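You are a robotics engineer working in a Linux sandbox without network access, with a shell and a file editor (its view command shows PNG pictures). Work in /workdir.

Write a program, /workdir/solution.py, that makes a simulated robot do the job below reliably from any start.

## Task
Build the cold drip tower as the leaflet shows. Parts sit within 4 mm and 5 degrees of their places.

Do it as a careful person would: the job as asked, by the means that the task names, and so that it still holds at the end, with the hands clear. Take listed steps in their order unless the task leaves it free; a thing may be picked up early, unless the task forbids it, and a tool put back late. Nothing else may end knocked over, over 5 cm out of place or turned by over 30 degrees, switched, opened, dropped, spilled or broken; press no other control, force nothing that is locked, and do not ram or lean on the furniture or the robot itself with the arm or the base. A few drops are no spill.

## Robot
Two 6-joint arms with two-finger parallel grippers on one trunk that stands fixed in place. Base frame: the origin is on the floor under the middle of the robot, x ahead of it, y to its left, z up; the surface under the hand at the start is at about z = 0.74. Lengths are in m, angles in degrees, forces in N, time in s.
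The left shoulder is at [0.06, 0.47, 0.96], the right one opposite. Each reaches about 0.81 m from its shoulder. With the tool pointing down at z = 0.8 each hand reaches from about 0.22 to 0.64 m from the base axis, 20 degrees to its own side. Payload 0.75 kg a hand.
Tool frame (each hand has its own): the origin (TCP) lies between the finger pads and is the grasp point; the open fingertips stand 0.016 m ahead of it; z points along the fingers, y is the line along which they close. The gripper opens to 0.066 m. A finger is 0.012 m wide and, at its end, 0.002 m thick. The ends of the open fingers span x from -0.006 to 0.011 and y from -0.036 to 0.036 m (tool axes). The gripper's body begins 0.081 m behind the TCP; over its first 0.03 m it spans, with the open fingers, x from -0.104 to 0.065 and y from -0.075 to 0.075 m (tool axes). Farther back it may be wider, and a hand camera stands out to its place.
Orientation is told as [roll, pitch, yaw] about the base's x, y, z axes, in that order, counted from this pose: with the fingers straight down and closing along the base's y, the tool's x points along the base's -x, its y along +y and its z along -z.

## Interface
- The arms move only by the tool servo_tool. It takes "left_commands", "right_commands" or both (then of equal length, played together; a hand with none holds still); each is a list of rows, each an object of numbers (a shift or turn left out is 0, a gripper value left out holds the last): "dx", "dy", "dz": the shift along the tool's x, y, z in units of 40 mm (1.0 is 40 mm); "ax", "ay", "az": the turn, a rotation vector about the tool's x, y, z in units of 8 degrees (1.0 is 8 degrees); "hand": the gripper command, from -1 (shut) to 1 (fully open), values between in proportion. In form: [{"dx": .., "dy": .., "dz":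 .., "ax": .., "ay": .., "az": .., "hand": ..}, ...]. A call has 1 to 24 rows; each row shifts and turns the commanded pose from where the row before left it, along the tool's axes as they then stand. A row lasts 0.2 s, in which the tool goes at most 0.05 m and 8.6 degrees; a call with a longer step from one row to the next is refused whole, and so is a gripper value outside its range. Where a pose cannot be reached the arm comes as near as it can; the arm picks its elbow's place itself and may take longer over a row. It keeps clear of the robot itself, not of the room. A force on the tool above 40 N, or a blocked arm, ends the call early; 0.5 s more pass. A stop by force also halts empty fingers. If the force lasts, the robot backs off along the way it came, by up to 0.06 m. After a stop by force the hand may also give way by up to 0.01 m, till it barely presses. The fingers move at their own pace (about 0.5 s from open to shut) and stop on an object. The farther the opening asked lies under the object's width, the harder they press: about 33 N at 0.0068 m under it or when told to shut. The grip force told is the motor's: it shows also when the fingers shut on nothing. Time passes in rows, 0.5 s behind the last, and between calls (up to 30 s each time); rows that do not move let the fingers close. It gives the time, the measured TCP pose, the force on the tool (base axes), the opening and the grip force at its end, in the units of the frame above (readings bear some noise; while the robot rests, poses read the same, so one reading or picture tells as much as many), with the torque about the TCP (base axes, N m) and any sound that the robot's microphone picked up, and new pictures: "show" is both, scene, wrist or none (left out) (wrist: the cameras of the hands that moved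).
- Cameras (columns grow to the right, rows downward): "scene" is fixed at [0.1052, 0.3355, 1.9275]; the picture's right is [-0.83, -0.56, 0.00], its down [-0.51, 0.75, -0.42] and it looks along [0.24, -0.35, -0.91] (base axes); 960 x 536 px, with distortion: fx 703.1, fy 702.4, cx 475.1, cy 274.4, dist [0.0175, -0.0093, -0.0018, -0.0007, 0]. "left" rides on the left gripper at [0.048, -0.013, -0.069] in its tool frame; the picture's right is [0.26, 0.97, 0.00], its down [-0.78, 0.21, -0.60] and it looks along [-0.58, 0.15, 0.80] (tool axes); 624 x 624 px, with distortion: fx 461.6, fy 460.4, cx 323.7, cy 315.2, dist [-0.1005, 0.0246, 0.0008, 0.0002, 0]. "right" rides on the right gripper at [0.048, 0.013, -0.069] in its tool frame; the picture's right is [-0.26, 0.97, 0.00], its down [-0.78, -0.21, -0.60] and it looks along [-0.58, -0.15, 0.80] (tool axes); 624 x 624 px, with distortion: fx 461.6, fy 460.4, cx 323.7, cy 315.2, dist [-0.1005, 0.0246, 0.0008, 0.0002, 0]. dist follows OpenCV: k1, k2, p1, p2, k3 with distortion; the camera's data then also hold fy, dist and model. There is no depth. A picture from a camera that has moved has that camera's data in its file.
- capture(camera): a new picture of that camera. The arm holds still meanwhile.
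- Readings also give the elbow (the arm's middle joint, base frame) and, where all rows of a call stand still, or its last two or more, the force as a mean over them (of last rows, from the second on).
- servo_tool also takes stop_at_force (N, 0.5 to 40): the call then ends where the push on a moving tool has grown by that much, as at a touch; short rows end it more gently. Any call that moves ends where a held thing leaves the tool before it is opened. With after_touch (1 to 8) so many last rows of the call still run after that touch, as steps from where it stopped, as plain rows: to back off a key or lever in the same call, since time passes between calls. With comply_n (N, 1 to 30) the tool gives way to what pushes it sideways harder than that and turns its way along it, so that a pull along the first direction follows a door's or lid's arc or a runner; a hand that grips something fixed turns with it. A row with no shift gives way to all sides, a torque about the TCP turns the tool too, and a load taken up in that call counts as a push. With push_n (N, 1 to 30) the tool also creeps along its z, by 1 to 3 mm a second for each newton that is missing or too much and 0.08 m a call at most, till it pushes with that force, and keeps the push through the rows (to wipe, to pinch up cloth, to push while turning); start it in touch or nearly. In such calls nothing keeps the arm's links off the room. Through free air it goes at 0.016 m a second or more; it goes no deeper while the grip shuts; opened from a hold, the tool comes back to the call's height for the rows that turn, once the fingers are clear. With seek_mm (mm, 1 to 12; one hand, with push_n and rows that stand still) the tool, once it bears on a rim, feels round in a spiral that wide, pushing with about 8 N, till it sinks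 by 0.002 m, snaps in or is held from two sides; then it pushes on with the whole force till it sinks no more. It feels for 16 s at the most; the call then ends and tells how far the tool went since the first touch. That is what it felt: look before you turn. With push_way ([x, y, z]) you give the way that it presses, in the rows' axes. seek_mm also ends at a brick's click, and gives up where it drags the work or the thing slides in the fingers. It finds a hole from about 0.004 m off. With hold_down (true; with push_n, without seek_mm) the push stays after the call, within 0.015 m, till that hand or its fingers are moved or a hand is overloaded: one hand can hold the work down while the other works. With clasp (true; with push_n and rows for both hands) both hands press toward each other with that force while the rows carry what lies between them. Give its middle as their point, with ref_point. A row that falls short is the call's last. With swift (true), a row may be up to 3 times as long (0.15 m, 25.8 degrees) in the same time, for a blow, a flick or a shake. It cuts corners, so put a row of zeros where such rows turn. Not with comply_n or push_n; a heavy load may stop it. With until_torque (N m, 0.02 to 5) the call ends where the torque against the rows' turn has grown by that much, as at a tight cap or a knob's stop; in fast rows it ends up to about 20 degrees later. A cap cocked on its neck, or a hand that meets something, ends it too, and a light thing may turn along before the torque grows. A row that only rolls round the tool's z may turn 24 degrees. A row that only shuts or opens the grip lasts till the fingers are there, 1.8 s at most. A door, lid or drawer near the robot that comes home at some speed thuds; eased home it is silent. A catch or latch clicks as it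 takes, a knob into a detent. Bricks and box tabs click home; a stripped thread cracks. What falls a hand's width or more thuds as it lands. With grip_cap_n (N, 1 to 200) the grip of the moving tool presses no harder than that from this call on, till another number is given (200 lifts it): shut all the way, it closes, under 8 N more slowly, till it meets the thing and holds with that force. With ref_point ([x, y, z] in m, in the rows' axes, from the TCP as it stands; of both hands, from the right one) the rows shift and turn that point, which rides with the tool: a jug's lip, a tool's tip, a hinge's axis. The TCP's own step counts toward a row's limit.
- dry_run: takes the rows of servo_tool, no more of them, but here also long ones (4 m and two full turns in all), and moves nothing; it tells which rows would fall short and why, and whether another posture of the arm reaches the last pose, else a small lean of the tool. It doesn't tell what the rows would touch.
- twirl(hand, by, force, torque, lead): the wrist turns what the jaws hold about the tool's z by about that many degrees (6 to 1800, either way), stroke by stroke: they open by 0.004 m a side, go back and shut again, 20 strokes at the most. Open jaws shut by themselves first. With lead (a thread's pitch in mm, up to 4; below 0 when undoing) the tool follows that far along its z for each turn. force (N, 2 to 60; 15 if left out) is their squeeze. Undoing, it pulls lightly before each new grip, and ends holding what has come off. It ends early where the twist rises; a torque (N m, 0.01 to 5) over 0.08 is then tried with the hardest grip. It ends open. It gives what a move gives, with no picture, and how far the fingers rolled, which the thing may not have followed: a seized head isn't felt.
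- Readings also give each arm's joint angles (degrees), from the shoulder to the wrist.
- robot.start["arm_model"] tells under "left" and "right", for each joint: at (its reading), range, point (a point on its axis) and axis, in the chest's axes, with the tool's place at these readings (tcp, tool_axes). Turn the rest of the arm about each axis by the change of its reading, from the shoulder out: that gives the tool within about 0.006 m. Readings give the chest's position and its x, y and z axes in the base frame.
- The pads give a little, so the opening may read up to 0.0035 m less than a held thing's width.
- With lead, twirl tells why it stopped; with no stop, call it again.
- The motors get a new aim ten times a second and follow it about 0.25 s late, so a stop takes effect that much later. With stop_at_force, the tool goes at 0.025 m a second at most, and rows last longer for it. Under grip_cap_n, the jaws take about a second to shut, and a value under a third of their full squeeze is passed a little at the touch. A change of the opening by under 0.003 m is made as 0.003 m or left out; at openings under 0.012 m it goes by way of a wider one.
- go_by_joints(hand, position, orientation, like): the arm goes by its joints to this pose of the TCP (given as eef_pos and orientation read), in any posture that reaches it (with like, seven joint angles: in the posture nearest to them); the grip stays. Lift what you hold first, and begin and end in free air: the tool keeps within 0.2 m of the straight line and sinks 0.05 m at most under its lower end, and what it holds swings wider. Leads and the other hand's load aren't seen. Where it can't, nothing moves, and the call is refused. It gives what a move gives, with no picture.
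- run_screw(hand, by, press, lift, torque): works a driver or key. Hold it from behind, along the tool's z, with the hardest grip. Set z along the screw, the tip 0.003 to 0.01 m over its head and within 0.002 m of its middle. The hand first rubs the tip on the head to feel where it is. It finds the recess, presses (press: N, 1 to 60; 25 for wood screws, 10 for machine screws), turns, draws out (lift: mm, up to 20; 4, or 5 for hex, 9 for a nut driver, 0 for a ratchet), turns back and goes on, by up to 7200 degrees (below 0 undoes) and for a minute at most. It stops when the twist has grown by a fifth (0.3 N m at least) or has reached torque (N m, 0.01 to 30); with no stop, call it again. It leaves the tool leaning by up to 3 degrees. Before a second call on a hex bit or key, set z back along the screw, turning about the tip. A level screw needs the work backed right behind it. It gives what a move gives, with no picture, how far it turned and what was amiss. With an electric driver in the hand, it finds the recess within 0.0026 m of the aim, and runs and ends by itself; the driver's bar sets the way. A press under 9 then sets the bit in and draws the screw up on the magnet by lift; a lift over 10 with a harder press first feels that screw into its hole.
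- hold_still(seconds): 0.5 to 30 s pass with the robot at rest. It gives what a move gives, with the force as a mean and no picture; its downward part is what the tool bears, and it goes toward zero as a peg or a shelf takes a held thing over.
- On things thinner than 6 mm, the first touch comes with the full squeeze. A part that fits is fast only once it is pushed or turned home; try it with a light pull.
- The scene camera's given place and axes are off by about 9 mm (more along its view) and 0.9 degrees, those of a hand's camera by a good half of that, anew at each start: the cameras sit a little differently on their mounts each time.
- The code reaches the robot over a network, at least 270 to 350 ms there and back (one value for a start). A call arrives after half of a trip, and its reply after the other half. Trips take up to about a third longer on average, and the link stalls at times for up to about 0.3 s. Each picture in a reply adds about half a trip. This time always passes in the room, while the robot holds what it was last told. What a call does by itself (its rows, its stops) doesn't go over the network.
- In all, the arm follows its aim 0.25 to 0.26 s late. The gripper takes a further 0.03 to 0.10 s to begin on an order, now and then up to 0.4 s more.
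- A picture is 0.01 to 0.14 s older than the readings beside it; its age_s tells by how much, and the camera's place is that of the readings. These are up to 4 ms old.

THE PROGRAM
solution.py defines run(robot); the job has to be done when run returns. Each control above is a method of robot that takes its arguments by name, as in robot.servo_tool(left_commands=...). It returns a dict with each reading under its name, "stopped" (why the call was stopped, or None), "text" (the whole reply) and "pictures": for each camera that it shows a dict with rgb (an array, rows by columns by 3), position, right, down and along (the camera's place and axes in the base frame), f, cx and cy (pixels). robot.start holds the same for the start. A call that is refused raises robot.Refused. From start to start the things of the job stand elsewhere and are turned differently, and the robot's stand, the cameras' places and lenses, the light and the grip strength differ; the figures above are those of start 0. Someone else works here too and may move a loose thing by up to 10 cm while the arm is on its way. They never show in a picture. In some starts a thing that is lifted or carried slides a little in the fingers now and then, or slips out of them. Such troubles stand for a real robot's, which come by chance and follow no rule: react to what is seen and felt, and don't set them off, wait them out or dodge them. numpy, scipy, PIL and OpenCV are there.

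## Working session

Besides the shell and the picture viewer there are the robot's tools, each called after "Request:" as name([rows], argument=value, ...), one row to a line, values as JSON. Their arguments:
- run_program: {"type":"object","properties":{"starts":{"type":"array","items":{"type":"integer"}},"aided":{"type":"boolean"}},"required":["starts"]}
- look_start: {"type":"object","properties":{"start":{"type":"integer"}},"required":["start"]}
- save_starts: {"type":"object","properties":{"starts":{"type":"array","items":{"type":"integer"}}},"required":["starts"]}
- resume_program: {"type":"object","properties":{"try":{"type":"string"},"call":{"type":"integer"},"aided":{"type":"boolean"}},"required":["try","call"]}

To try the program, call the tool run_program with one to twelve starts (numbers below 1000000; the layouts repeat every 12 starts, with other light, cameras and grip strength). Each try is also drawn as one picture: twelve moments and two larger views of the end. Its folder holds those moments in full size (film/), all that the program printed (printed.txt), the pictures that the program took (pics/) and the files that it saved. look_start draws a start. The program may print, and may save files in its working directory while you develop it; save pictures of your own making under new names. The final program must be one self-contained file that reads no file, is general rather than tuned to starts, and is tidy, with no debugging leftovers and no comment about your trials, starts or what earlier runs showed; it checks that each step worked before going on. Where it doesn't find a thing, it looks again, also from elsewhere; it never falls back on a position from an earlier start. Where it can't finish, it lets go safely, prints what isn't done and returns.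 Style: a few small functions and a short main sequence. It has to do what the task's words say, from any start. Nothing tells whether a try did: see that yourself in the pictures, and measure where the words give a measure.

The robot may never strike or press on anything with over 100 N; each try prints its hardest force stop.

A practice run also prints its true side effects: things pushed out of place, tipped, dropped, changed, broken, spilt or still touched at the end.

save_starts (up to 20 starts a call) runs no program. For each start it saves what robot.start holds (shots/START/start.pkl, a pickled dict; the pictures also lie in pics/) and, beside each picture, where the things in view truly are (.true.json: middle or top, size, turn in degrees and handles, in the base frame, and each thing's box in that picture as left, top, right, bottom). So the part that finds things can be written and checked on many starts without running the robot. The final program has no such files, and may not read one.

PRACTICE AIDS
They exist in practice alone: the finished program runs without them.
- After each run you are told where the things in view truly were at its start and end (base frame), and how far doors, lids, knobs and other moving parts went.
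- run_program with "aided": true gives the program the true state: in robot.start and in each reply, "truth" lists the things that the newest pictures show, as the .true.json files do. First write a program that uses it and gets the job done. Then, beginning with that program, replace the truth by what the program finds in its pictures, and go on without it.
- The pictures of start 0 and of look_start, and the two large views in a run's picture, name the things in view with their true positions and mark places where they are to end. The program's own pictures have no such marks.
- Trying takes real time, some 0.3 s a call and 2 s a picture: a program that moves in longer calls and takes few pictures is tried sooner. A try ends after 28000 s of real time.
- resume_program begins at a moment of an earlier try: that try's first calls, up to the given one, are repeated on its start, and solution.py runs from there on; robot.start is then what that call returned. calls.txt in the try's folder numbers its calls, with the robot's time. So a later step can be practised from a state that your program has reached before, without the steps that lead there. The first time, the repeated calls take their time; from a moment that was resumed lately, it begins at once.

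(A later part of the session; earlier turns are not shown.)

Request:
run_program(starts=[7,6], aided=true)

```text
start 7: the program ran to its end; ended at 596 s after 293 calls; force stops 0; side effects: cd filter is still touched; picture: runs/009_start7/film.png
truly, at the start (base frame, m): tower base middle [0.464, 0.02, 0.758], turned -108.0 degrees; walnut pillar middle [0.493, 0.337, 0.815], turned 105.0 degrees; walnut pillar middle [0.507, 0.283, 0.815], turned 105.0 degrees; walnut pillar middle [0.521, 0.229, 0.815], turned 105.0 degrees; walnut pillar middle [0.547, 0.351, 0.815], turned 105.0 degrees; walnut pillar middle [0.561, 0.297, 0.815], turned 105.0 degrees; walnut pillar middle [0.575, 0.243, 0.815], turned 105.0 degrees; walnut shelf middle [0.356, 0.215, 0.746], turned -90.0 degrees; walnut shelf middle [0.325, 0.366, 0.746], turned 178.0 degrees; glass carafe middle [0.303, -0.017, 0.782], turned -2.0 degrees; grounds chamber middle [0.284, -0.156, 0.778], turned 71.0 degrees; white filter middle [0.41, -0.169, 0.774], turned -30.0 degrees; water flask middle [0.481, -0.29, 0.785], turned -5.0 degrees; flask lid middle [0.611, -0.258, 0.755], turned -116.0 degrees; peg board middle [0.534, 0.29, 0.751], turned -75.0 degrees
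truly, at the end (base frame, m): tower base middle [0.464, 0.02, 0.758], turned -108.0 degrees; walnut pillar middle [0.525, 0.0, 0.825], turned 105.0 degrees; walnut pillar middle [0.45, 0.083, 0.825], turned 90.0 degrees; walnut pillar middle [0.521, 0.229, 0.815], turned 105.0 degrees; walnut pillar middle [0.417, -0.024, 0.825], turned 80.0 degrees; walnut pillar middle [0.561, 0.297, 0.815], turned 105.0 degrees; walnut pillar middle [0.575, 0.243, 0.815], turned 105.0 degrees; walnut shelf middle [0.48, 0.015, 0.868], turned -108.0 degrees; walnut shelf middle [0.325, 0.366, 0.746], turned 178.0 degrees; glass carafe middle [0.464, 0.019, 0.804], turned 10.0 degrees; grounds chamber middle [0.464, 0.019, 0.9], turned 25.0 degrees; white filter middle [0.468, 0.022, 0.985], turned -48.0 degrees; water flask middle [0.481, -0.29, 0.785], turned -5.0 degrees; flask lid middle [0.611, -0.258, 0.755], turned -116.0 degrees; tower leaflet middle [0.718, 0.06, 0.873], turned -90.0 degrees; peg board middle [0.534, 0.29, 0.751], turned -75.0 degrees
at + [0, 0, height] for seat in seats], depth)
    ~~~~~~~~~~~~~~~^^^^^^^^^^^^^^^^^^^^^^^^^^^^^^^^^^^^^^^^^^^^^^^^^^^^^^^^
  File "solution.py", line 1040, in install
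    self.put(arm, goal, depth if final else 0)
    ~~~~~~~~^^^^^^^^^^^^^^^^^^^^^^^^^^^^^^^^^^
  File "solution.py", line 1008, in put
    raise Trouble(f"the {goal.name} does not go in")
<run_path>.Trouble: the filter does not go in

start 6: the program ran to its end; ended at 580 s after 286 calls; force stops 0; side effects: cd filter is still touched; picture: runs/009_start6/film.png
truly, at the start (base frame, m): tower base middle [0.422, -0.074, 0.758], turned -98.0 degrees; walnut pillar middle [0.503, 0.286, 0.815], turned 96.0 degrees; walnut pillar middle [0.509, 0.231, 0.815], turned 96.0 degrees; walnut pillar middle [0.515, 0.175, 0.815], turned 96.0 degrees; walnut pillar middle [0.558, 0.293, 0.815], turned 96.0 degrees; walnut pillar middle [0.565, 0.237, 0.815], turned 96.0 degrees; walnut pillar middle [0.571, 0.181, 0.815], turned 96.0 degrees; walnut shelf middle [0.389, 0.109, 0.746], turned -90.0 degrees; walnut shelf middle [0.35, 0.288, 0.746], turned 32.0 degrees; glass carafe middle [0.405, -0.425, 0.782], turned -1.0 degrees; grounds chamber middle [0.381, -0.305, 0.778], turned -172.0 degrees; white filter middle [0.498, -0.369, 0.774], turned -36.0 degrees; water flask middle [0.511, -0.238, 0.785], turned -16.0 degrees; flask lid middle [0.643, -0.343, 0.755], turned -116.0 degrees; door lever middle [0.764, 0.662, 1.021], turned to -0.0 degrees (shut 0.0, open 40.0); tower leaflet middle [0.729, -0.074, 0.873], turned -90.0 degrees
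truly, at the end (base frame, m): tower base middle [0.422, -0.074, 0.758], turned -98.0 degrees; walnut pillar middle [0.382, -0.125, 0.825], turned 84.0 degrees; walnut pillar middle [0.397, -0.015, 0.825], turned 74.0 degrees; walnut pillar middle [0.515, 0.175, 0.815], turned 96.0 degrees; walnut pillar middle [0.485, -0.083, 0.825], turned 89.0 degrees; walnut pillar middle [0.565, 0.237, 0.815], turned 96.0 degrees; walnut pillar middle [0.571, 0.181, 0.815], turned 96.0 degrees; walnut shelf middle [0.438, -0.076, 0.868], turned -98.0 degrees; walnut shelf middle [0.35, 0.288, 0.746], turned 32.0 degrees; glass carafe middle [0.422, -0.074, 0.804], turned 33.0 degrees; grounds chamber middle [0.423, -0.074, 0.9], turned -134.0 degrees; white filter middle [0.426, -0.074, 0.986], turned 7.0 degrees; water flask middle [0.511, -0.238, 0.785], turned -16.0 degrees; flask lid middle [0.643, -0.343, 0.755], turned -116.0 degrees; tower leaflet middle [0.729, -0.074, 0.873], turned -90.0 degrees; peg board middle [0.537, 0.234, 0.751], turned -84.0 degrees
truly, parts that move: door lever turns from 0 (shut) to 40 (open) degrees: -0 at the start, -0 to -0 on the way, -0 at the end
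at + [0, 0, height] for seat in seats], depth)
    ~~~~~~~~~~~~~~~^^^^^^^^^^^^^^^^^^^^^^^^^^^^^^^^^^^^^^^^^^^^^^^^^^^^^^^^
  File "solution.py", line 1040, in install
    self.put(arm, goal, depth if final else 0)
    ~~~~~~~~^^^^^^^^^^^^^^^^^^^^^^^^^^^^^^^^^^
  File "solution.py", line 1008, in put
    raise Trouble(f"the {goal.name} does not go in")
<run_path>.Trouble: the filter does not go in
```

```bash
cd /workdir && ls && wc -l src/*.py dev/*.py && cat src/10_kin.py src/20_shapes.py
```

```text
dev
pics
runs
shots
solution.py
src
src_v1
start0
v
   121 src/10_kin.py
   189 src/20_shapes.py
   196 src/30_vision.py
   114 src/40_arm.py
    48 src/50_calibration.py
   141 src/60_room.py
   257 src/70_builder.py
    78 dev/base0.py
     6 dev/build.py
  1066 dev/core.py
    82 dev/fit0.py
    55 dev/geo.py
    74 dev/geo_base.py
    60 dev/geo_finger.py
    17 dev/kinerr.py
    41 dev/kinfit.py
    57 dev/lib.py
    16 dev/mont.py
    11 dev/plot.py
    56 dev/spy.py
    26 dev/t1.py
    20 dev/t2.py
    25 dev/t3.py
    15 dev/t4.py
    37 dev/t5.py
    29 dev/t6.py
     8 dev/t7.py
    50 dev/t_collect.py
  2895 total
"""Builds the cold drip tower.

Each hand first calibrates its joints and its camera on the tower's base. Every part is then found by
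fitting its outline to the hand's pictures, measured again in the fingers, set down and checked.
Lengths are in mm, angles in degrees, poses are 4 x 4 matrices in the base frame.
"""
import functools
import itertools

import cv2
import numpy as np
from scipy.optimize import least_squares
from scipy.spatial.transform import Rotation

TABLE = 740.0
X, Y, Z = 0, 1, 2
SIDES = ("right", "left")
SHOULDER = {"right": np.array([60.0, -470, 960]), "left": np.array([60.0, 470, 960])}
OPEN = 66.0


class Trouble(Exception):
    """A step that did not work."""


# ---------------------------------------------------------------- poses and kinematics

def shift(x=0.0, y=0.0, z=0.0):
    T = np.eye(4)
    T[:3, 3] = x, y, z
    return T


def spin(axis, angle):
    T, (i, j) = np.eye(4), ((1, 2), (2, 0), (0, 1))[axis]
    T[i, i] = T[j, j] = np.cos(np.radians(angle))
    T[j, i] = np.sin(np.radians(angle))
    T[i, j] = -T[j, i]
    return T


def twist(v):
    """The pose made of a shift and a rotation vector."""
    T = shift(*v[:3])
    T[:3, :3] = cv2.Rodrigues(np.radians(np.array(v[3:], float)))[0]
    return T


def untwist(T):
    return np.r_[T[:3, 3], Rotation.from_matrix(T[:3, :3]).as_rotvec(degrees=True)]


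def inv(T):
    return np.linalg.inv(T)


def norm(v):
    return np.linalg.norm(v, axis=-1)


def carried(T, points):
    return np.asarray(points) @ T[:3, :3].T + T[:3, 3]


def bearing(v):
    return np.degrees(np.arctan2(v[1], v[0]))


def lean(T):
    return np.degrees(np.arccos(np.clip(T[2, 2], -1, 1)))


def upright(T, height):
    """The pose stood level at this height."""
    return shift(T[0, 3], T[1, 3], height) @ spin(Z, bearing(T[:, 0]))


def tool_pose(point, heading, tilt, roll=0.0):
    """The tool at a point, tilted from straight down toward a heading."""
    return shift(*point) @ spin(Z, heading) @ spin(Y, 180 - tilt) @ spin(Z, roll)


def links(side, q):
    """Frames of the shoulder, elbow, wrist and tool."""
    shoulder = shift(*SHOULDER[side]) @ spin(Z, q[0]) @ spin(Y, q[1])
    elbow = shoulder @ shift(59.55, 0, 300) @ spin(Y, q[2])
    wrist = elbow @ shift(z=300) @ spin(Z, q[3]) @ spin(Y, q[4])
    return shoulder, elbow, wrist, wrist @ spin(Z, q[5]) @ shift(z=200)


def forward(side, q):
    return links(side, q)[3]


def inverse(side, T):
    """Joint angles for a tool pose, with the wrist bent downward."""
    wrist = T[:3, 3] - 200 * T[:3, 2] - SHOULDER[side]
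    out, far = np.hypot(*wrist[:2]), norm(wrist)
    upper = np.arctan2(out, wrist[2]) - np.arccos(min(1.0, (305.85**2 + far**2 - 300**2) / (611.7 * far)))
    fore = np.degrees(np.arctan2(out - 305.85 * np.sin(upper), wrist[2] - 305.85 * np.cos(upper)))
    waist, shoulder = bearing(wrist), np.degrees(upper) - 11.227
    R = (spin(Y, -fore) @ spin(Z, -waist) @ T)[:3, :3]
    return np.array([waist, shoulder, fore - shoulder, bearing(R[:, 2]), lean(R), bearing([-R[2, 0], R[2, 1]])])


def slack(q):
    """Degrees to the nearest joint limit or singular posture."""
    return min((q - [-100, -60, 22, -165, 10, -165]).min(), ([100, 66, 168, 165, 120, 165] - q).min())


def gravity(side, q):
    """Torque of the arm's weight on each joint, in N m."""
    shoulder, elbow, wrist, tool = links(side, q)
    masses = [(0.8, carried(shoulder, [42, 0, 210])), (0.6, carried(elbow, [0, 0, 150])),
              (0.9, carried(tool, [-12, 0, -110]))]
    joints = [(shoulder, Y, 0), (elbow, Y, 1), (elbow, Z, 2), (wrist, Y, 2)]
    torque = [sum(-0.0098 * kg * np.cross(T[:3, axis], at - T[:3, 3])[2] for kg, at in masses[first:])
              for T, axis, first in joints]
    return np.r_[0, torque, 0]


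# ---------------------------------------------------------------- the parts' shapes

WOOD, WALNUT, BRASS, BLACK, WHITE, GLASS = (np.log(np.array(rgb) + 12.0) for rgb in (
    (190, 160, 100), (85, 52, 36), (140, 98, 20), (28, 27, 22), (170, 160, 140), (140, 135, 95)))
FAR = 60.0
CORNERS = [64.0 * np.array([np.cos(a), np.sin(a), 0]) for a in np.radians([0, 120, 240])]


class Shape:
    """The edges that a part shows and the tubes that it fills; the origin is the middle of its underside."""

    def __init__(self, tubes, turns=False):
        self.tubes = np.array(tubes, float)  # x, y, inner radius, outer radius, bottom, top, opaque
        self.turns, self.height = turns, self.tubes[:, 5].max()
        self.radius = (norm(self.tubes[:, :2]) + self.tubes[:, 3]).max()
        self.surface = np.vstack([fan(0, 360, 6 + int(outer / 3)) * outer + [x, y, z]
                                  for x, y, _, outer, bottom, top, _ in self.tubes
                                  for z in np.linspace(bottom, top, int((top - bottom) / 20) + 2)])
        self.rims, self.cones = [], []

    def rim(self, points, outward, before, after, colours, sharp):
        """A level edge between two faces, whose slopes are given as (outward, up) parts of their normals."""
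        faces = [outward * n[0] + [0, 0, n[1]] for n in (before, after)]
        rest = np.tile(np.r_[colours[0], colours[1], sharp], (len(points), 1))
        self.rims.append(np.hstack([points, np.cross([0, 0, 1], outward), *faces, rest]))
        return self

    def lathe(self, profile, at=(0, 0, 0)):
        """A turned body. Profile rows: radius, height, colour from there on, and 1 for a sharp edge, 0 for an
        edge seen only in outline, None for one not to be trusted."""
        steps = np.diff([row[:2] for row in profile], axis=0)
        normals = steps[:, ::-1] * [1, -1] / norm(steps)[:, None]
        for i, (r, z, colour, sharp) in enumerate(profile[:-1]):
            if abs(steps[i][1]) > 3 and normals[i][0] > 0.3:
                self.cones.append((np.array(at, float), (r, z), profile[i + 1][:2], normals[i], colour))
            if i and sharp is not None:
                outward = fan(0, 360, int(np.clip(1.7 * r, 12, 110)))
                self.rim(outward * r + [0, 0, z] + at, outward, normals[i - 1], normals[i],
                         (profile[i - 1][2], colour), sharp)
        return self

    def edges(self, eye):
        """Rows of point, tangent and contrast (left against right) of the edges that face the eye."""
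        rims = np.vstack(self.rims)
        sight = eye - rims[:, :3]
        facing = [(sight * rims[:, k:k + 3]).sum(1) / norm(sight) for k in (6, 9)]
        right, left = (np.where(f[:, None] > 0, rims[:, k:k + 3], WOOD) for f, k in zip(facing, (12, 15)))
        shown = (facing[0] * facing[1] < 0) | ((np.minimum(*facing) > 0.1) & (rims[:, 18] > 0))
        found = [np.hstack([rims[:, :6], left - right])[shown]]
        for at, low, high, normal, colour in self.cones:
            e = eye - at
            cosine = (low[0] - normal[1] / normal[0] * (e[2] - low[1])) / np.hypot(*e[:2])
            count = max(2, int((high[1] - low[1]) / 3))
            for sign in (-1, 1) if abs(cosine) < 0.97 else ():
                outward = spin(Z, bearing(e) + sign * np.degrees(np.arccos(cosine)))[:3, 0]
                a, b = (at + outward * r + [0, 0, z] for r, z in (low, high))
                points = a + np.outer((np.arange(count) + 0.7) / (count + 0.4), b - a)
                found.append(np.c_[points, np.tile(np.r_[sign * (b - a) / norm(b - a), colour - WOOD], (count, 1))])
        return np.vstack(found)


def fan(start, end, count):
    angles = np.radians(start + (end - start) * (np.arange(count) + 0.5) / count)
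    return np.c_[np.cos(angles), np.sin(angles), 0 * angles]


def base_shape():
    shape = Shape([(0, 0, 0, 83, 2, 19, 1), (0, 0, 39, 43, 21, 26, 1)] +
                  [(*c[:2], 0, 5, 21, 33, 1) for c in CORNERS], turns=True)
    shape.lathe([(83.1, 2, BRASS, None), (83.1, 8, WALNUT, 1), (83.1, 18.9, WALNUT, 0), (81.2, 21, WALNUT, 0),
                 (43.1, 21, BRASS, None), (43.1, 28.1, BRASS, 1), (41.5, 28.1, BRASS, None), (38.9, 25.8, WALNUT, 1),
                 (38.9, 21, WALNUT, None)])
    for corner in CORNERS:
        shape.lathe([(4.9, 21, BRASS, None), (4.9, 31.5, BRASS, 0), (3, 35.3, BRASS, 0), (0, 35.3, BRASS, None)], corner)
    return shape


def shelf_shape():
    shape = Shape([(0, 0, 24, 40, 0, 12, 1)] + [(*c[:2] * share, 0, 15, 0, 12, 1) for c in CORNERS for share in (0.61, 0.69)] +
                  [(*c[:2], 5.5, 15, 0, 12, 1) for c in CORNERS], turns=True)
    arcs = [(0, 40, fan(24, 96, 15)), (CORNERS[0], 15, fan(-90, 90, 14)),
            (0, -24, fan(0, 120, 14)), (CORNERS[0], -5.4, fan(0, 360, 14))]
    runs = [(at + r * out, out) for at, r, out in arcs]
    runs += [(np.outer(np.linspace(40, 63, 8), [1, 0, 0]) + 15 * out, out) for out in
             (np.tile([0, side, 0], (8, 1)) for side in (-1, 1))]
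    for (points, outward), angle in itertools.product(runs, (0, 120, 240)):
        R = spin(Z, angle)[:3, :3].T
        shape.rim(points @ R + [0, 0, 12], outward @ R, (1, 0), (0, 1), (WALNUT - 0.5, WALNUT), 1)
        shape.rim(points @ R, outward @ R, (0, -1), (1, 0), (WALNUT, WALNUT - 0.5), 0)
    return shape


def finger(opening, sign, back):
    """The four corners of a finger's section, so far behind its tip (tool axes)."""
    inner, outer = opening / 2 + 0.099 * back, opening / 2 + 1.9 + 0.44 * back
    return np.array([(x, sign * y, 16 - back) for x, y in (
        (-1.2 - 0.356 * back, inner), (8.9 + 0.284 * back, inner),
        (8.7 + 0.2 * back, outer), (-1.2 - 0.356 * back, outer))])


class Fingers(Shape):
    """The outline of the open fingers' ends (tool axes)."""

    def edges(self, eye):
        found = []
        for sign in (-1, 1):
            corners = np.vstack([finger(OPEN, sign, back) for back in (0, 30)])
            sight = corners - eye
            hull = cv2.convexHull(np.float32(sight[:, :2] / sight[:, 2:]), returnPoints=False)[:, 0]
            for i, j in zip(hull, np.roll(hull, 1)):
                step = corners[j] - corners[i]
                if min(i, j) < 4:
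                    found += [np.r_[corners[i] + step * t / norm(step), step / norm(step), BLACK - WOOD]
                              for t in np.arange(0.5, norm(step) - 0.3)]
        return np.array(found)


SHAPES = {
    "fingers": Fingers([(0, 0, 0, 0, 0, 0, 0)]),
    "base": base_shape(),
    "board": Shape([(0, 0, 0, 34, -12, 0, 0), (0, 0, 0, 5, 0, 11, 0)]),
    "shelf": shelf_shape(),
    "hub": Shape([(0, 0, 24, 40, 0, 12, 1)]).lathe(
        [(24, 0, WALNUT, None), (40, 0, WALNUT, 0), (40, 12, WALNUT, 0), (24, 12, WALNUT, 0), (24, 0, WALNUT, 0),
         (40, 0, WALNUT, None)]),
    "pillar": Shape([(0, 0, 0, 11, 0, 100, 1), (0, 0, 0, 5, 100, 124, 1)]).lathe(
        [(0, 0, BRASS, None), (10.8, 0, BRASS, 0), (10.8, 16, WALNUT, 1), (10.8, 100, WALNUT, 0),
         (4.9, 100, BRASS, None), (4.9, 122.5, BRASS, 0), (2.7, 126, BRASS, 0), (0, 126, BRASS, None)]),
    "carafe": Shape([(0, 0, 0, 38, 0, 50, 0), (0, 0, 0, 32, 50, 58, 0), (0, 0, 25, 26.3, 65, 82, 1)]).lathe(
        [(35, 0, GLASS, None), (37.6, 3, GLASS, 0), (37.6, 46, GLASS, 0), (25.8, 61, GLASS, None),
         (26.2, 65.2, BLACK, 1), (26.2, 81.7, BLACK, 0), (0, 81.7, BLACK, None)]),
    "chamber": Shape([(0, 0, 0, 21, 0, 11, 1), (0, 0, 0, 29, 11, 13.7, 1), (0, 0, 26, 28.5, 13, 76, 0),
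                      (0, 0, 28.5, 29.5, 69, 76, 1)]).lathe(
        [(0, 0, BLACK, None), (21.2, 0, BLACK, 0), (21.2, 11, BLACK, None), (29, 11, BLACK, 0), (29, 13.7, BLACK, 0),
         (28.2, 13.7, GLASS, None), (28.2, 69.2, BLACK, None), (29.5, 69.2, BLACK, 1), (29.5, 76, BLACK, 0),
         (0, 76, BLACK, None)]),
    "filter": Shape([(0, 0, 0, 24, 0, 4, 1), (0, 0, 0, 3, 4, 50, 1), (0, 0, 0, 7, 50, 66, 1)]).lathe(
        [(0, 0, WHITE, None), (24, 0, WHITE, 0), (24, 4, WHITE, 1), (3, 4, WHITE, None), (3, 50, WHITE, None),
         (7, 50, WHITE, 0), (7, 65, WHITE, 0), (5, 67, WHITE, 0), (0, 67, WHITE, None)]),
    "flask": Shape([(0, 0, 0, 22, 0, 11, 1), (0, 0, 0, 29, 11, 13, 1), (0, 0, 0, 44, 22, 62, 0),
                    (0, 0, 26.5, 27.5, 76, 89, 1)]).lathe(
        [(0, 0, BRASS, None), (22.2, 0, BRASS, 0), (22.2, 11, BRASS, None), (29, 11, BRASS, 0), (29, 13, GLASS, None),
         (43.9, 31, GLASS, 0), (43.9, 55, GLASS, 0), (26.5, 74, GLASS, None), (27.5, 76.3, BRASS, 1),
         (27.5, 88.3, BRASS, 0), (0, 88.3, BRASS, None)]),
    "lid": Shape([(0, 0, 0, 21.5, 0, 8, 1), (0, 0, 0, 29, 8, 14, 1), (0, 0, 0, 9, 14, 30, 1)]).lathe(
        [(0, 0, WALNUT, None), (21.5, 0, WALNUT, 0), (21.5, 7.8, WALNUT, None), (29, 7.8, WALNUT, 0),
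         (29, 13.6, WALNUT, 0), (27, 15.8, WALNUT, 0), (9, 15.8, BRASS, None), (9, 29, BRASS, 0), (6.7, 31, BRASS, 0),
         (0, 31, BRASS, None)]),
}


class Part:
    def __init__(self, name, pose):
        self.name, self.shape, self.pose = name, SHAPES[name], pose

    def at(self, pose):
        return Part(self.name, pose)

    @property
    def middle(self):
        return carried(self.pose, [0, 0, self.shape.height / 2])

    def local(self, points):
        return (points - self.pose[:3, 3]) @ self.pose[:3, :3]

    def hides(self, points, eye, margin):
        """Which points the part hides from the eye; margin grows it."""
        points, eye = self.local(points)[:, None], self.local(eye)
        x, y, inner, outer, bottom, top, _ = self.shape.tubes[self.shape.tubes[:, 6] > 0].T
        ray = eye - points
        ends = (np.array([bottom - margin, top + margin])[:, None] - points[..., 2]) / (ray[..., 2] + 1e-9)
        first, last = np.maximum(ends.min(0), 0), np.minimum(ends.max(0), 1)
        start, flat = points[..., :2] - np.c_[x, y], ray[..., :2]
        nearest = np.clip(-(start * flat).sum(-1) / ((flat * flat).sum(-1) + 1e-9), first, last)
        least, *most = (norm(start + t[..., None] * flat) for t in (nearest, first, last))
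        return ((first < last) & (least < outer + margin) & (np.maximum(*most) > inner - margin)).any(1)

    def gap(self, points, radii=0):
        """The least distance to these balls, up to FAR."""
        points, radii = self.local(points), np.zeros(len(points)) + radii
        near = np.maximum(norm(points[:, :2]) - self.shape.radius, points[:, 2] - self.shape.height) - radii < FAR
        if not near.any():
            return FAR
        x, y, inner, outer, bottom, top, _ = self.shape.tubes.T
        out, z = np.hypot(points[near, :1] - x, points[near, 1:2] - y), points[near, 2:]
        side, over = np.maximum(out - outer, inner - out).clip(0), np.maximum(bottom - z, z - top).clip(0)
        return min(FAR, (np.hypot(side, over) - radii[near, None]).min())
```

```bash
cd /workdir && cat src/30_vision.py src/40_arm.py src/50_calibration.py
```

```text
# ---------------------------------------------------------------- pictures

def camera_pose(picture):
    T = shift(*np.array(picture["position"]) * 1000)
    T[:3, :3] = np.array([picture["right"], picture["down"], picture["along"]]).T
    return twist(untwist(T))


class View:
    """A picture of a hand's camera, with the arm's readings at that time."""

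    def __init__(self, arm, picture):
        self.arm, self.reading, self.opening = arm, arm.reading, arm.opening
        self.focal, self.centre = np.array([picture["f"], picture["fy"]]), np.array([picture["cx"], picture["cy"]])
        self.lens = picture["dist"]
        self.image = cv2.GaussianBlur(picture["rgb"].astype(np.float32), (0, 0), 0.8)
        self.maps = None
        self.locate()

    def locate(self):
        """Takes the camera's pose from the arm's calibration, and masks the fingers."""
        self.hand = forward(self.arm.side, self.arm.true_joints(self.reading))
        self.camera = self.hand @ self.arm.mount
        self.free = np.zeros(self.image.shape[:2], np.uint8)
        self.free[5:-5, 5:-5] = 1
        for sign in (-1, 1):
            corners = np.vstack([finger(self.opening, sign, back) for back in (0, 20, 40, 55, 68)])
            hull = cv2.convexHull(self.project(carried(self.hand, corners)).astype(np.int32))
            cv2.fillConvexPoly(self.free, hull, 0)
            cv2.polylines(self.free, [hull], True, 0, 14)

    def project(self, points):
        local = (points - self.camera[:3, 3]) @ self.camera[:3, :3]
        x, y = (local[..., i] / np.maximum(local[..., 2], 1.0) for i in (0, 1))
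        k1, k2, p1, p2, k3 = self.lens
        r2 = np.minimum(x * x + y * y, 1.5)
        gain = 1 + r2 * (k1 + r2 * (k2 + r2 * k3))
        return np.stack([x * gain + 2 * p1 * x * y + p2 * (r2 + 2 * x * x),
                         y * gain + 2 * p2 * x * y + p1 * (r2 + 2 * y * y)], -1) * self.focal + self.centre

    def index(self, pixels):
        rows, columns = self.free.shape
        return (np.clip(pixels[..., 1] + 0.5, 0, rows - 1).astype(int) * columns +
                np.clip(pixels[..., 0] + 0.5, 0, columns - 1).astype(int))

    def shows(self, points):
        return self.free.ravel()[self.index(self.project(points))] > 0

    def normals(self, edges):
        """Pixels of edge rows, and the picture's directions to their left."""
        pixels = self.project(edges[:, :3])
        along = self.project(edges[:, :3] + 0.1 * edges[:, 3:6]) - pixels
        return pixels, along[:, ::-1] * [1, -1] / (norm(along)[:, None] + 1e-9)

    def visible(self, parts, others=()):
        """The edge rows of these parts that nothing hides."""
        eye, found = self.camera[:3, 3], []
        for part in parts:
            edges = part.shape.edges(part.local(eye))
            edges[:, :3], edges[:, 3:6] = carried(part.pose, edges[:, :3]), edges[:, 3:6] @ part.pose[:3, :3].T
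            sight = np.linspace(eye, part.middle, 25)
            for other in (*parts, *others):
                if other.gap(sight, max(part.shape.radius, part.shape.height / 2)) < 25:
                    edges = edges[~other.hides(edges[:, :3], eye, 1.5 if other in others else -0.6)]
            found.append(edges)
        return np.vstack(found)

    def seek(self, edges, reach):
        """For each edge row: its normal, how far off the picture's edge lies along that, and a weight."""
        pixels, normal = self.normals(edges)
        steps = np.arange(-reach - 1.5, reach + 1.6, 0.5)
        line = pixels[:, None] + steps[:, None] * normal[:, None]
        profile = sum(cv2.remap(self.image, (line + side * normal[:, None, ::-1] * [1, -1]).astype(np.float32),
                                None, cv2.INTER_LINEAR, borderMode=cv2.BORDER_REPLICATE) for side in (-1.5, 0, 1.5)) / 3
        slope = profile[:, 2:] - profile[:, :-2]
        strength, steps = norm(slope), steps[2:-2]
        relative = (slope / (profile[:, 1:-1] + 12))[:, 1:-1]
        agree = (relative * edges[:, None, 6:]).sum(-1) / (norm(relative) * norm(edges[:, None, 6:]) + 1e-9)
        agree = np.where(norm(edges[:, None, 6:]) > 0.05, np.clip(0.7 + 0.6 * agree, 0.3, 1), 0.9)
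        before, here, after = strength[:, :-2], strength[:, 1:-1], strength[:, 2:]
        merit = ((here >= before) & (here > after)) * agree * np.sqrt(here) * np.exp(-0.8 * (steps / reach)**2)
        best = np.arange(len(edges)), merit.argmax(1)
        offset = steps[best[1]] + 0.25 * (before - after)[best] / np.minimum((before - 2 * here + after)[best], -1e-6)
        return normal, offset, (merit[best] > 0) * agree[best] * np.clip((here[best] - 1.5) / 6, 0, 1)

    def response(self, edges, motions):
        """How well the edges match for each displacement of their pixels, and the share of them in view."""
        if self.maps is None:
            self.maps = self.edge_maps()
        pixels, normal = self.normals(edges)
        turn = np.round(np.arctan2(normal[:, 1], normal[:, 0]) * 8 / np.pi).astype(int)
        blue = edges[:, 8]
        layer = np.where(abs(blue) > 0.25, (turn + 8 * (blue < 0)) % 16, 16 + turn % 8)
        where = self.index(pixels + motions)
        free = self.free.ravel()[where]
        return (self.maps[layer, where] * free).mean(-1) / 255, free.mean(-1)

    def edge_maps(self):
        """Edge strength in 16 directions of rising blue, then in 8 directions of any change of colour."""
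        image = np.log(cv2.GaussianBlur(self.image, (0, 0), 0.8) + 12)
        dx, dy = (cv2.Sobel(image, -1, *order) / 8 for order in ((1, 0), (0, 1)))
        maps = np.zeros((24, image.shape[0] * image.shape[1]), np.uint8)
        for k, (c, s, _) in enumerate(fan(-11.25, 168.75, 8).astype(np.float32)):
            across, along = c * dx + s * dy, abs(c * dy - s * dx)
            layers = {k: across[..., 2] - along[..., 2], k + 8: -across[..., 2] - along[..., 2],
                      k + 16: (abs(across) - along).max(-1)}
            for layer, value in layers.items():
                value = cv2.dilate(np.clip(value * 5000 - 30, 0, 255).astype(np.uint8), np.ones((3, 3)))
                maps[layer] = cv2.GaussianBlur(value, (0, 0), 1).ravel()
        return maps


def pixel_rates(view, points, frame):
    """How the points' pixels move per mm and degree of a twist in this frame."""
    axes = frame[:3, :3].T[:, None]
    motions = np.vstack([axes + 0 * points, np.cross(np.radians(axes), points - frame[:3, 3])])
    return (view.project(points + 0.01 * motions) - view.project(points)) * 100


def fit(views, parts, frame, spread, others=(), reaches=(8, 5, 3, 2, 2), start=np.zeros(6)):
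    """Moves the parts as one until their edges lie on the pictures'; spread is the doubt along and about the frame's
    axes. Gives the motion, the share of the edges that match, and the count of edges in view."""
    state, prior = np.array(start, float), 1 / np.array(spread, float)**2
    for reach in reaches:
        pose = frame @ twist(state)
        moved = [part.at(pose @ inv(frame) @ part.pose) for part in parts]
        rates, offsets, weights = [np.zeros((0, 6))], [[]], [[]]
        for view in views:
            edges = view.visible(moved, others)
            edges = edges[view.shows(edges[:, :3])]
            if len(edges):
                normal, offset, weight = view.seek(edges, reach)
                rates.append((pixel_rates(view, edges[:, :3], pose) * normal).sum(-1).T)
                offsets.append(offset)
                weights.append(weight)
        rates, offsets, weights = np.vstack(rates), np.concatenate(offsets), np.concatenate(weights)
        step = np.zeros(6)
        for _ in range(6):
            trust = weights / (1 + ((offsets - rates @ step) / (0.25 * reach))**2)
            step = np.linalg.solve(rates.T * trust @ rates + np.diag(prior), rates.T @ (trust * offsets) - prior * state)
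        state = untwist(twist(state) @ twist(step))
    match = (weights * (abs(offsets - rates @ step) < 1.2)).sum() / max(len(weights), 1)
    return frame @ twist(state) @ inv(frame), match, len(weights)


def grid(**spans):
    """All twists within (half range, step) along x, y, z and about u, v, w."""
    axes = [np.arange(-(half // step), half // step + 1) * step for half, step in (spans.get(a, (0, 1)) for a in "xyzuvw")]
    return np.stack(np.meshgrid(*axes), -1).reshape(-1, 6).astype(float)


def scan(views, parts, frame, twists, others=(), most=110):
    """The best of these small twists by a rough score of the parts' outline, and that score."""
    total, seen = np.zeros(len(twists)), np.zeros(len(twists))
    for view in views:
        edges = view.visible(parts, others)
        edges = edges[::len(edges) // most + 1]
        if len(edges):
            score, share = view.response(edges, np.tensordot(twists, pixel_rates(view, edges[:, :3], frame), 1))
            total, seen = total + score, seen + share
    scores = total / (seen + 0.25)
    return twists[scores.argmax()], scores.max()


def best_turn(views, part, others=()):
    """A three-cornered part turned about its axis to where it fits best."""
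    turned = [part.at(part.pose @ spin(Z, angle)) for angle in np.arange(-60, 60, 3)]
    return max(turned, key=lambda p: scan(views, [p], p.pose, grid(w=(1, 1)), others, 400)[1])


def facing(views, part):
    return [view for view in views if view.shows(part.middle)]


def search(views, name, rests, places, others, count):
    """The likeliest parts of a kind that lie in one of these poses near one of these places, each with its match."""
    tile, peaks, found = grid(x=(24, 3), y=(24, 3)), [], []
    for (x, y), rest in itertools.product(places, rests):
        part = Part("hub" if name == "shelf" else name, shift(x, y) @ rest)
        best, score = scan(facing(views, part), [part], shift(x, y), tile, others, 70)
        peaks.append((score, Part(name, twist(best) @ part.pose)))
    for _, part in sorted(peaks, key=lambda peak: -peak[0]):
        if len(found) < count and all(norm(part.middle - other.middle) > 11 for _, other in found):
            seeing = facing(views, part)
            part = best_turn(seeing, part, others) if part.shape.turns else part
            found.append(refine(seeing, part, others))
    return found


def refine(views, part, others):
    """The match of a part on the table, and the part where it matches best."""
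    turn = 4 if part.shape.turns or lean(part.pose) > 10 else 0.01
    move, match, count = fit(views, [part], shift(*part.middle), [4, 4, 0.01, 0.01, 0.01, turn], others, (5, 3, 2))
    return match * count / (count + 20), part.at(move @ part.pose)


# ---------------------------------------------------------------- the arms

DOWN = np.diag([-1.0, 1, -1])
SAG = np.array([0, 0.165, 0.155, 0.9, 0.45, 0])  # degrees that a joint gives per N m
FRICTION = np.array([0.27, 0.2, 0.43, 0.13, 0.13, 0.3])  # degrees that it trails its command
FRICTION_GROWTH = np.array([0, 0.078, 0, 0, 0, 0])


class Arm:
    """Moves one arm in true joint angles, making up for its zero errors, sag and friction."""

    def __init__(self, robot, side):
        self.robot, self.side = robot, side
        self.zero, self.flex, self.bias = np.zeros(6), np.zeros(6), np.zeros(6)
        self.note(robot.start)
        self.mount = self.drawn_mount = inv(forward(side, self.reading)) @ camera_pose(robot.start["pictures"][side])
        self.command = self.load = None

    def note(self, reply):
        T = shift(*np.array(reply[self.side + "_eef_pos"]) * 1000)
        T[:3, :3] = Rotation.from_euler("xyz", reply[self.side + "_orientation"], degrees=True).as_matrix() @ DOWN
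        self.reading, self.opening = inverse(self.side, T), reply[self.side + "_opening"] * 1000
        self.stopped = reply["stopped"]
        return reply

    def true_joints(self, reading):
        return reading + self.zero + self.flex * gravity(self.side, reading)

    @property
    def joints(self):
        return self.true_joints(self.reading)

    @property
    def pose(self):
        return forward(self.side, self.joints)

    def order(self, q, way):
        """The command that brings the joints to q when they move in these directions."""
        load = gravity(self.side, q)
        return q - self.zero - (self.flex + SAG) * load - self.bias + way * (FRICTION + FRICTION_GROWTH * abs(load))

    def jump(self, q):
        """Goes by the joints through free air; this also makes the commanded pose known."""
        command = self.order(q, 0)
        T, sign = forward(self.side, command), 1 if self.side == "right" else -1
        self.note(self.robot.go_by_joints(
            hand=self.side, position=(T[:3, 3] / 1000).tolist(),
            orientation=Rotation.from_matrix(T[:3, :3] @ DOWN).as_euler("xyz", degrees=True).tolist(),
            like=(np.insert(command, 2, 0) * [sign, 1, 1, 1, sign, 1, sign]).tolist()))
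        self.command = command

    def send(self, rows):
        self.note(self.robot.servo_tool(**{self.side + "_commands": rows}))

    def follow(self, path):
        """Runs through these joint angles, one row each."""
        if self.command is None:
            self.jump(self.joints)
        rows, last = [], self.joints
        for q in path:
            way = np.clip((q - last) / 0.06, -1, 1)
            last, command = q, self.order(q, way)
            step = untwist(inv(forward(self.side, self.command)) @ forward(self.side, command))
            count = int(max(norm(step[:3]) / 45, norm(step[3:]) / 8)) + 1
            poses = [forward(self.side, c) for c in np.linspace(self.command, command, count + 1)]
            rows += [dict(zip(("dx", "dy", "dz", "ax", "ay", "az"), (untwist(inv(a) @ b) / np.repeat([40, 8], 3)).tolist()))
                     for a, b in zip(poses, poses[1:])]
            self.command = command
        for first in range(0, len(rows), 24):
            self.send(rows[first:first + 24])
            if self.stopped:
                self.command = None
                raise Trouble(f"the {self.side} arm stopped: {self.stopped}")
        return way

    def line(self, goal, step=8.0):
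        """Moves the tool straight to a pose."""
        start = self.pose
        change = untwist(inv(start) @ goal)
        count = int(max(norm(change[:3]) / step, norm(change[3:]) / 3)) + 1
        path = [inverse(self.side, start @ twist(change * t)) for t in np.linspace(0, 1, count + 1)[1:]]
        return self.follow(path)

    def sweep(self, goal, step=25.0):
        """Moves the joints evenly to these angles."""
        start = self.joints
        far = norm(forward(self.side, goal)[:3, 3] - self.pose[:3, 3])
        count = int(max(far / step, abs(goal - start).max() / 5)) + 2
        ease = np.linspace(0, 1, count + 1)[1:]
        way = self.follow([start + (goal - start) * t for t in ease])
        self.learn(goal, way * (abs(goal - start) > 2), 0.4)

    def learn(self, goal, moved, gain):
        self.bias += gain * abs(moved) * np.clip(self.joints - goal, -0.8, 0.8)

    def settle(self, goal, point=(0, 0, 0), within=0.7, tries=8):
        """Corrects until a point that rides with the tool lies where the goal pose puts it."""
        for _ in range(tries):
            error = carried(goal, point) - carried(self.pose, point)
            if norm(error * [1, 1, 0.6]) < within:
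                break
            q = inverse(self.side, goal)
            self.learn(q, self.follow([q]), 0.35)
        return norm(carried(goal, point) - carried(self.pose, point))

    def grip(self, opening):
        self.send([{"hand": opening / 33 - 1}])

    def look(self):
        picture = self.robot.capture(camera=self.side)["pictures"][self.side]
        self.reading = inverse(self.side, camera_pose(picture) @ inv(self.drawn_mount))
        return View(self, picture)


# ---------------------------------------------------------------- calibration

FLEX = np.array([0, 0, 0.01, 0.35, 0.12, 0])  # degrees per N m that the readings miss


def measure_mount(arm, views):
    """Finds the camera's place on the hand from the fingers' outline."""
    fingers, tool = [Part("fingers", np.eye(4))], np.eye(4)
    for view in views:
        view.camera, view.free[5:-5, 5:-5] = arm.drawn_mount, 1
    start, _ = scan(views, fingers, tool, grid(x=(14, 0.8), y=(14, 0.8), z=(14, 2)))
    move, match, _ = fit(views, fingers, tool, [6, 6, 6, 0.3, 0.3, 0.3], reaches=(12, 8, 5, 3, 2, 2), start=start)
    arm.mount = arm.rough_mount = inv(move) @ arm.drawn_mount
    for view in views:
        view.locate()
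    if match < 0.5:
        raise Trouble(f"the {arm.side} camera does not show the fingers")


def sight_base(view, base):
    """The base in the camera's axes as one picture shows it, or None."""
    start, _ = scan([view], [base], base.pose, grid(x=(50, 2.5), y=(50, 2.5), z=(18, 6)))
    move, _, _ = fit([view], [base], base.pose, [30, 30, 30, 4, 4, 1], reaches=(10, 7, 4), start=start)
    base = best_turn([view], base.at(move @ base.pose))
    move, match, count = fit([view], [base], base.pose, [10, 10, 10, 3, 3, 5])
    return inv(view.camera) @ move @ base.pose if match > 0.5 and count > 200 else None


def solve_calibration(arms, sightings, base):
    """Sets the arms' errors so that all (view, base in camera axes) pairs agree. Gives the base and the misfit."""
    doubt = np.tile(np.r_[1.5, 1.5, 1.5, 1.5, 2, 3, 0.01, 0.03, 0.05, 0.2, 0.1, 0.01, [0.25] * 6], len(arms))

    def errors(x):
        for arm, own in zip(arms, (x[3:] * doubt).reshape(-1, 18)):
            arm.zero, arm.flex, arm.mount = own[:6], FLEX + own[6:12], twist(own[12:]) @ arm.rough_mount
        found, misfit = base @ shift(*x[:2]) @ spin(Z, x[2]), []
        for view, seen in sightings:
            arm = view.arm
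            error = inv(found) @ forward(arm.side, arm.true_joints(view.reading)) @ arm.mount @ seen
            error = error @ spin(Z, -120 * np.round(bearing(error[:, 0]) / 120))
            misfit.append(untwist(error) / [0.3, 0.3, 0.4, 0.2, 0.2, 0.25])
        return np.r_[np.ravel(misfit), x[3:], x[:3] / 15]

    x = least_squares(errors, np.zeros(3 + len(doubt)), loss="soft_l1", f_scale=2, max_nfev=25).x
    misfit = errors(x)[:6 * len(sightings)].reshape(-1, 6)
    return base @ shift(*x[:2]) @ spin(Z, x[2]), norm(misfit)
```

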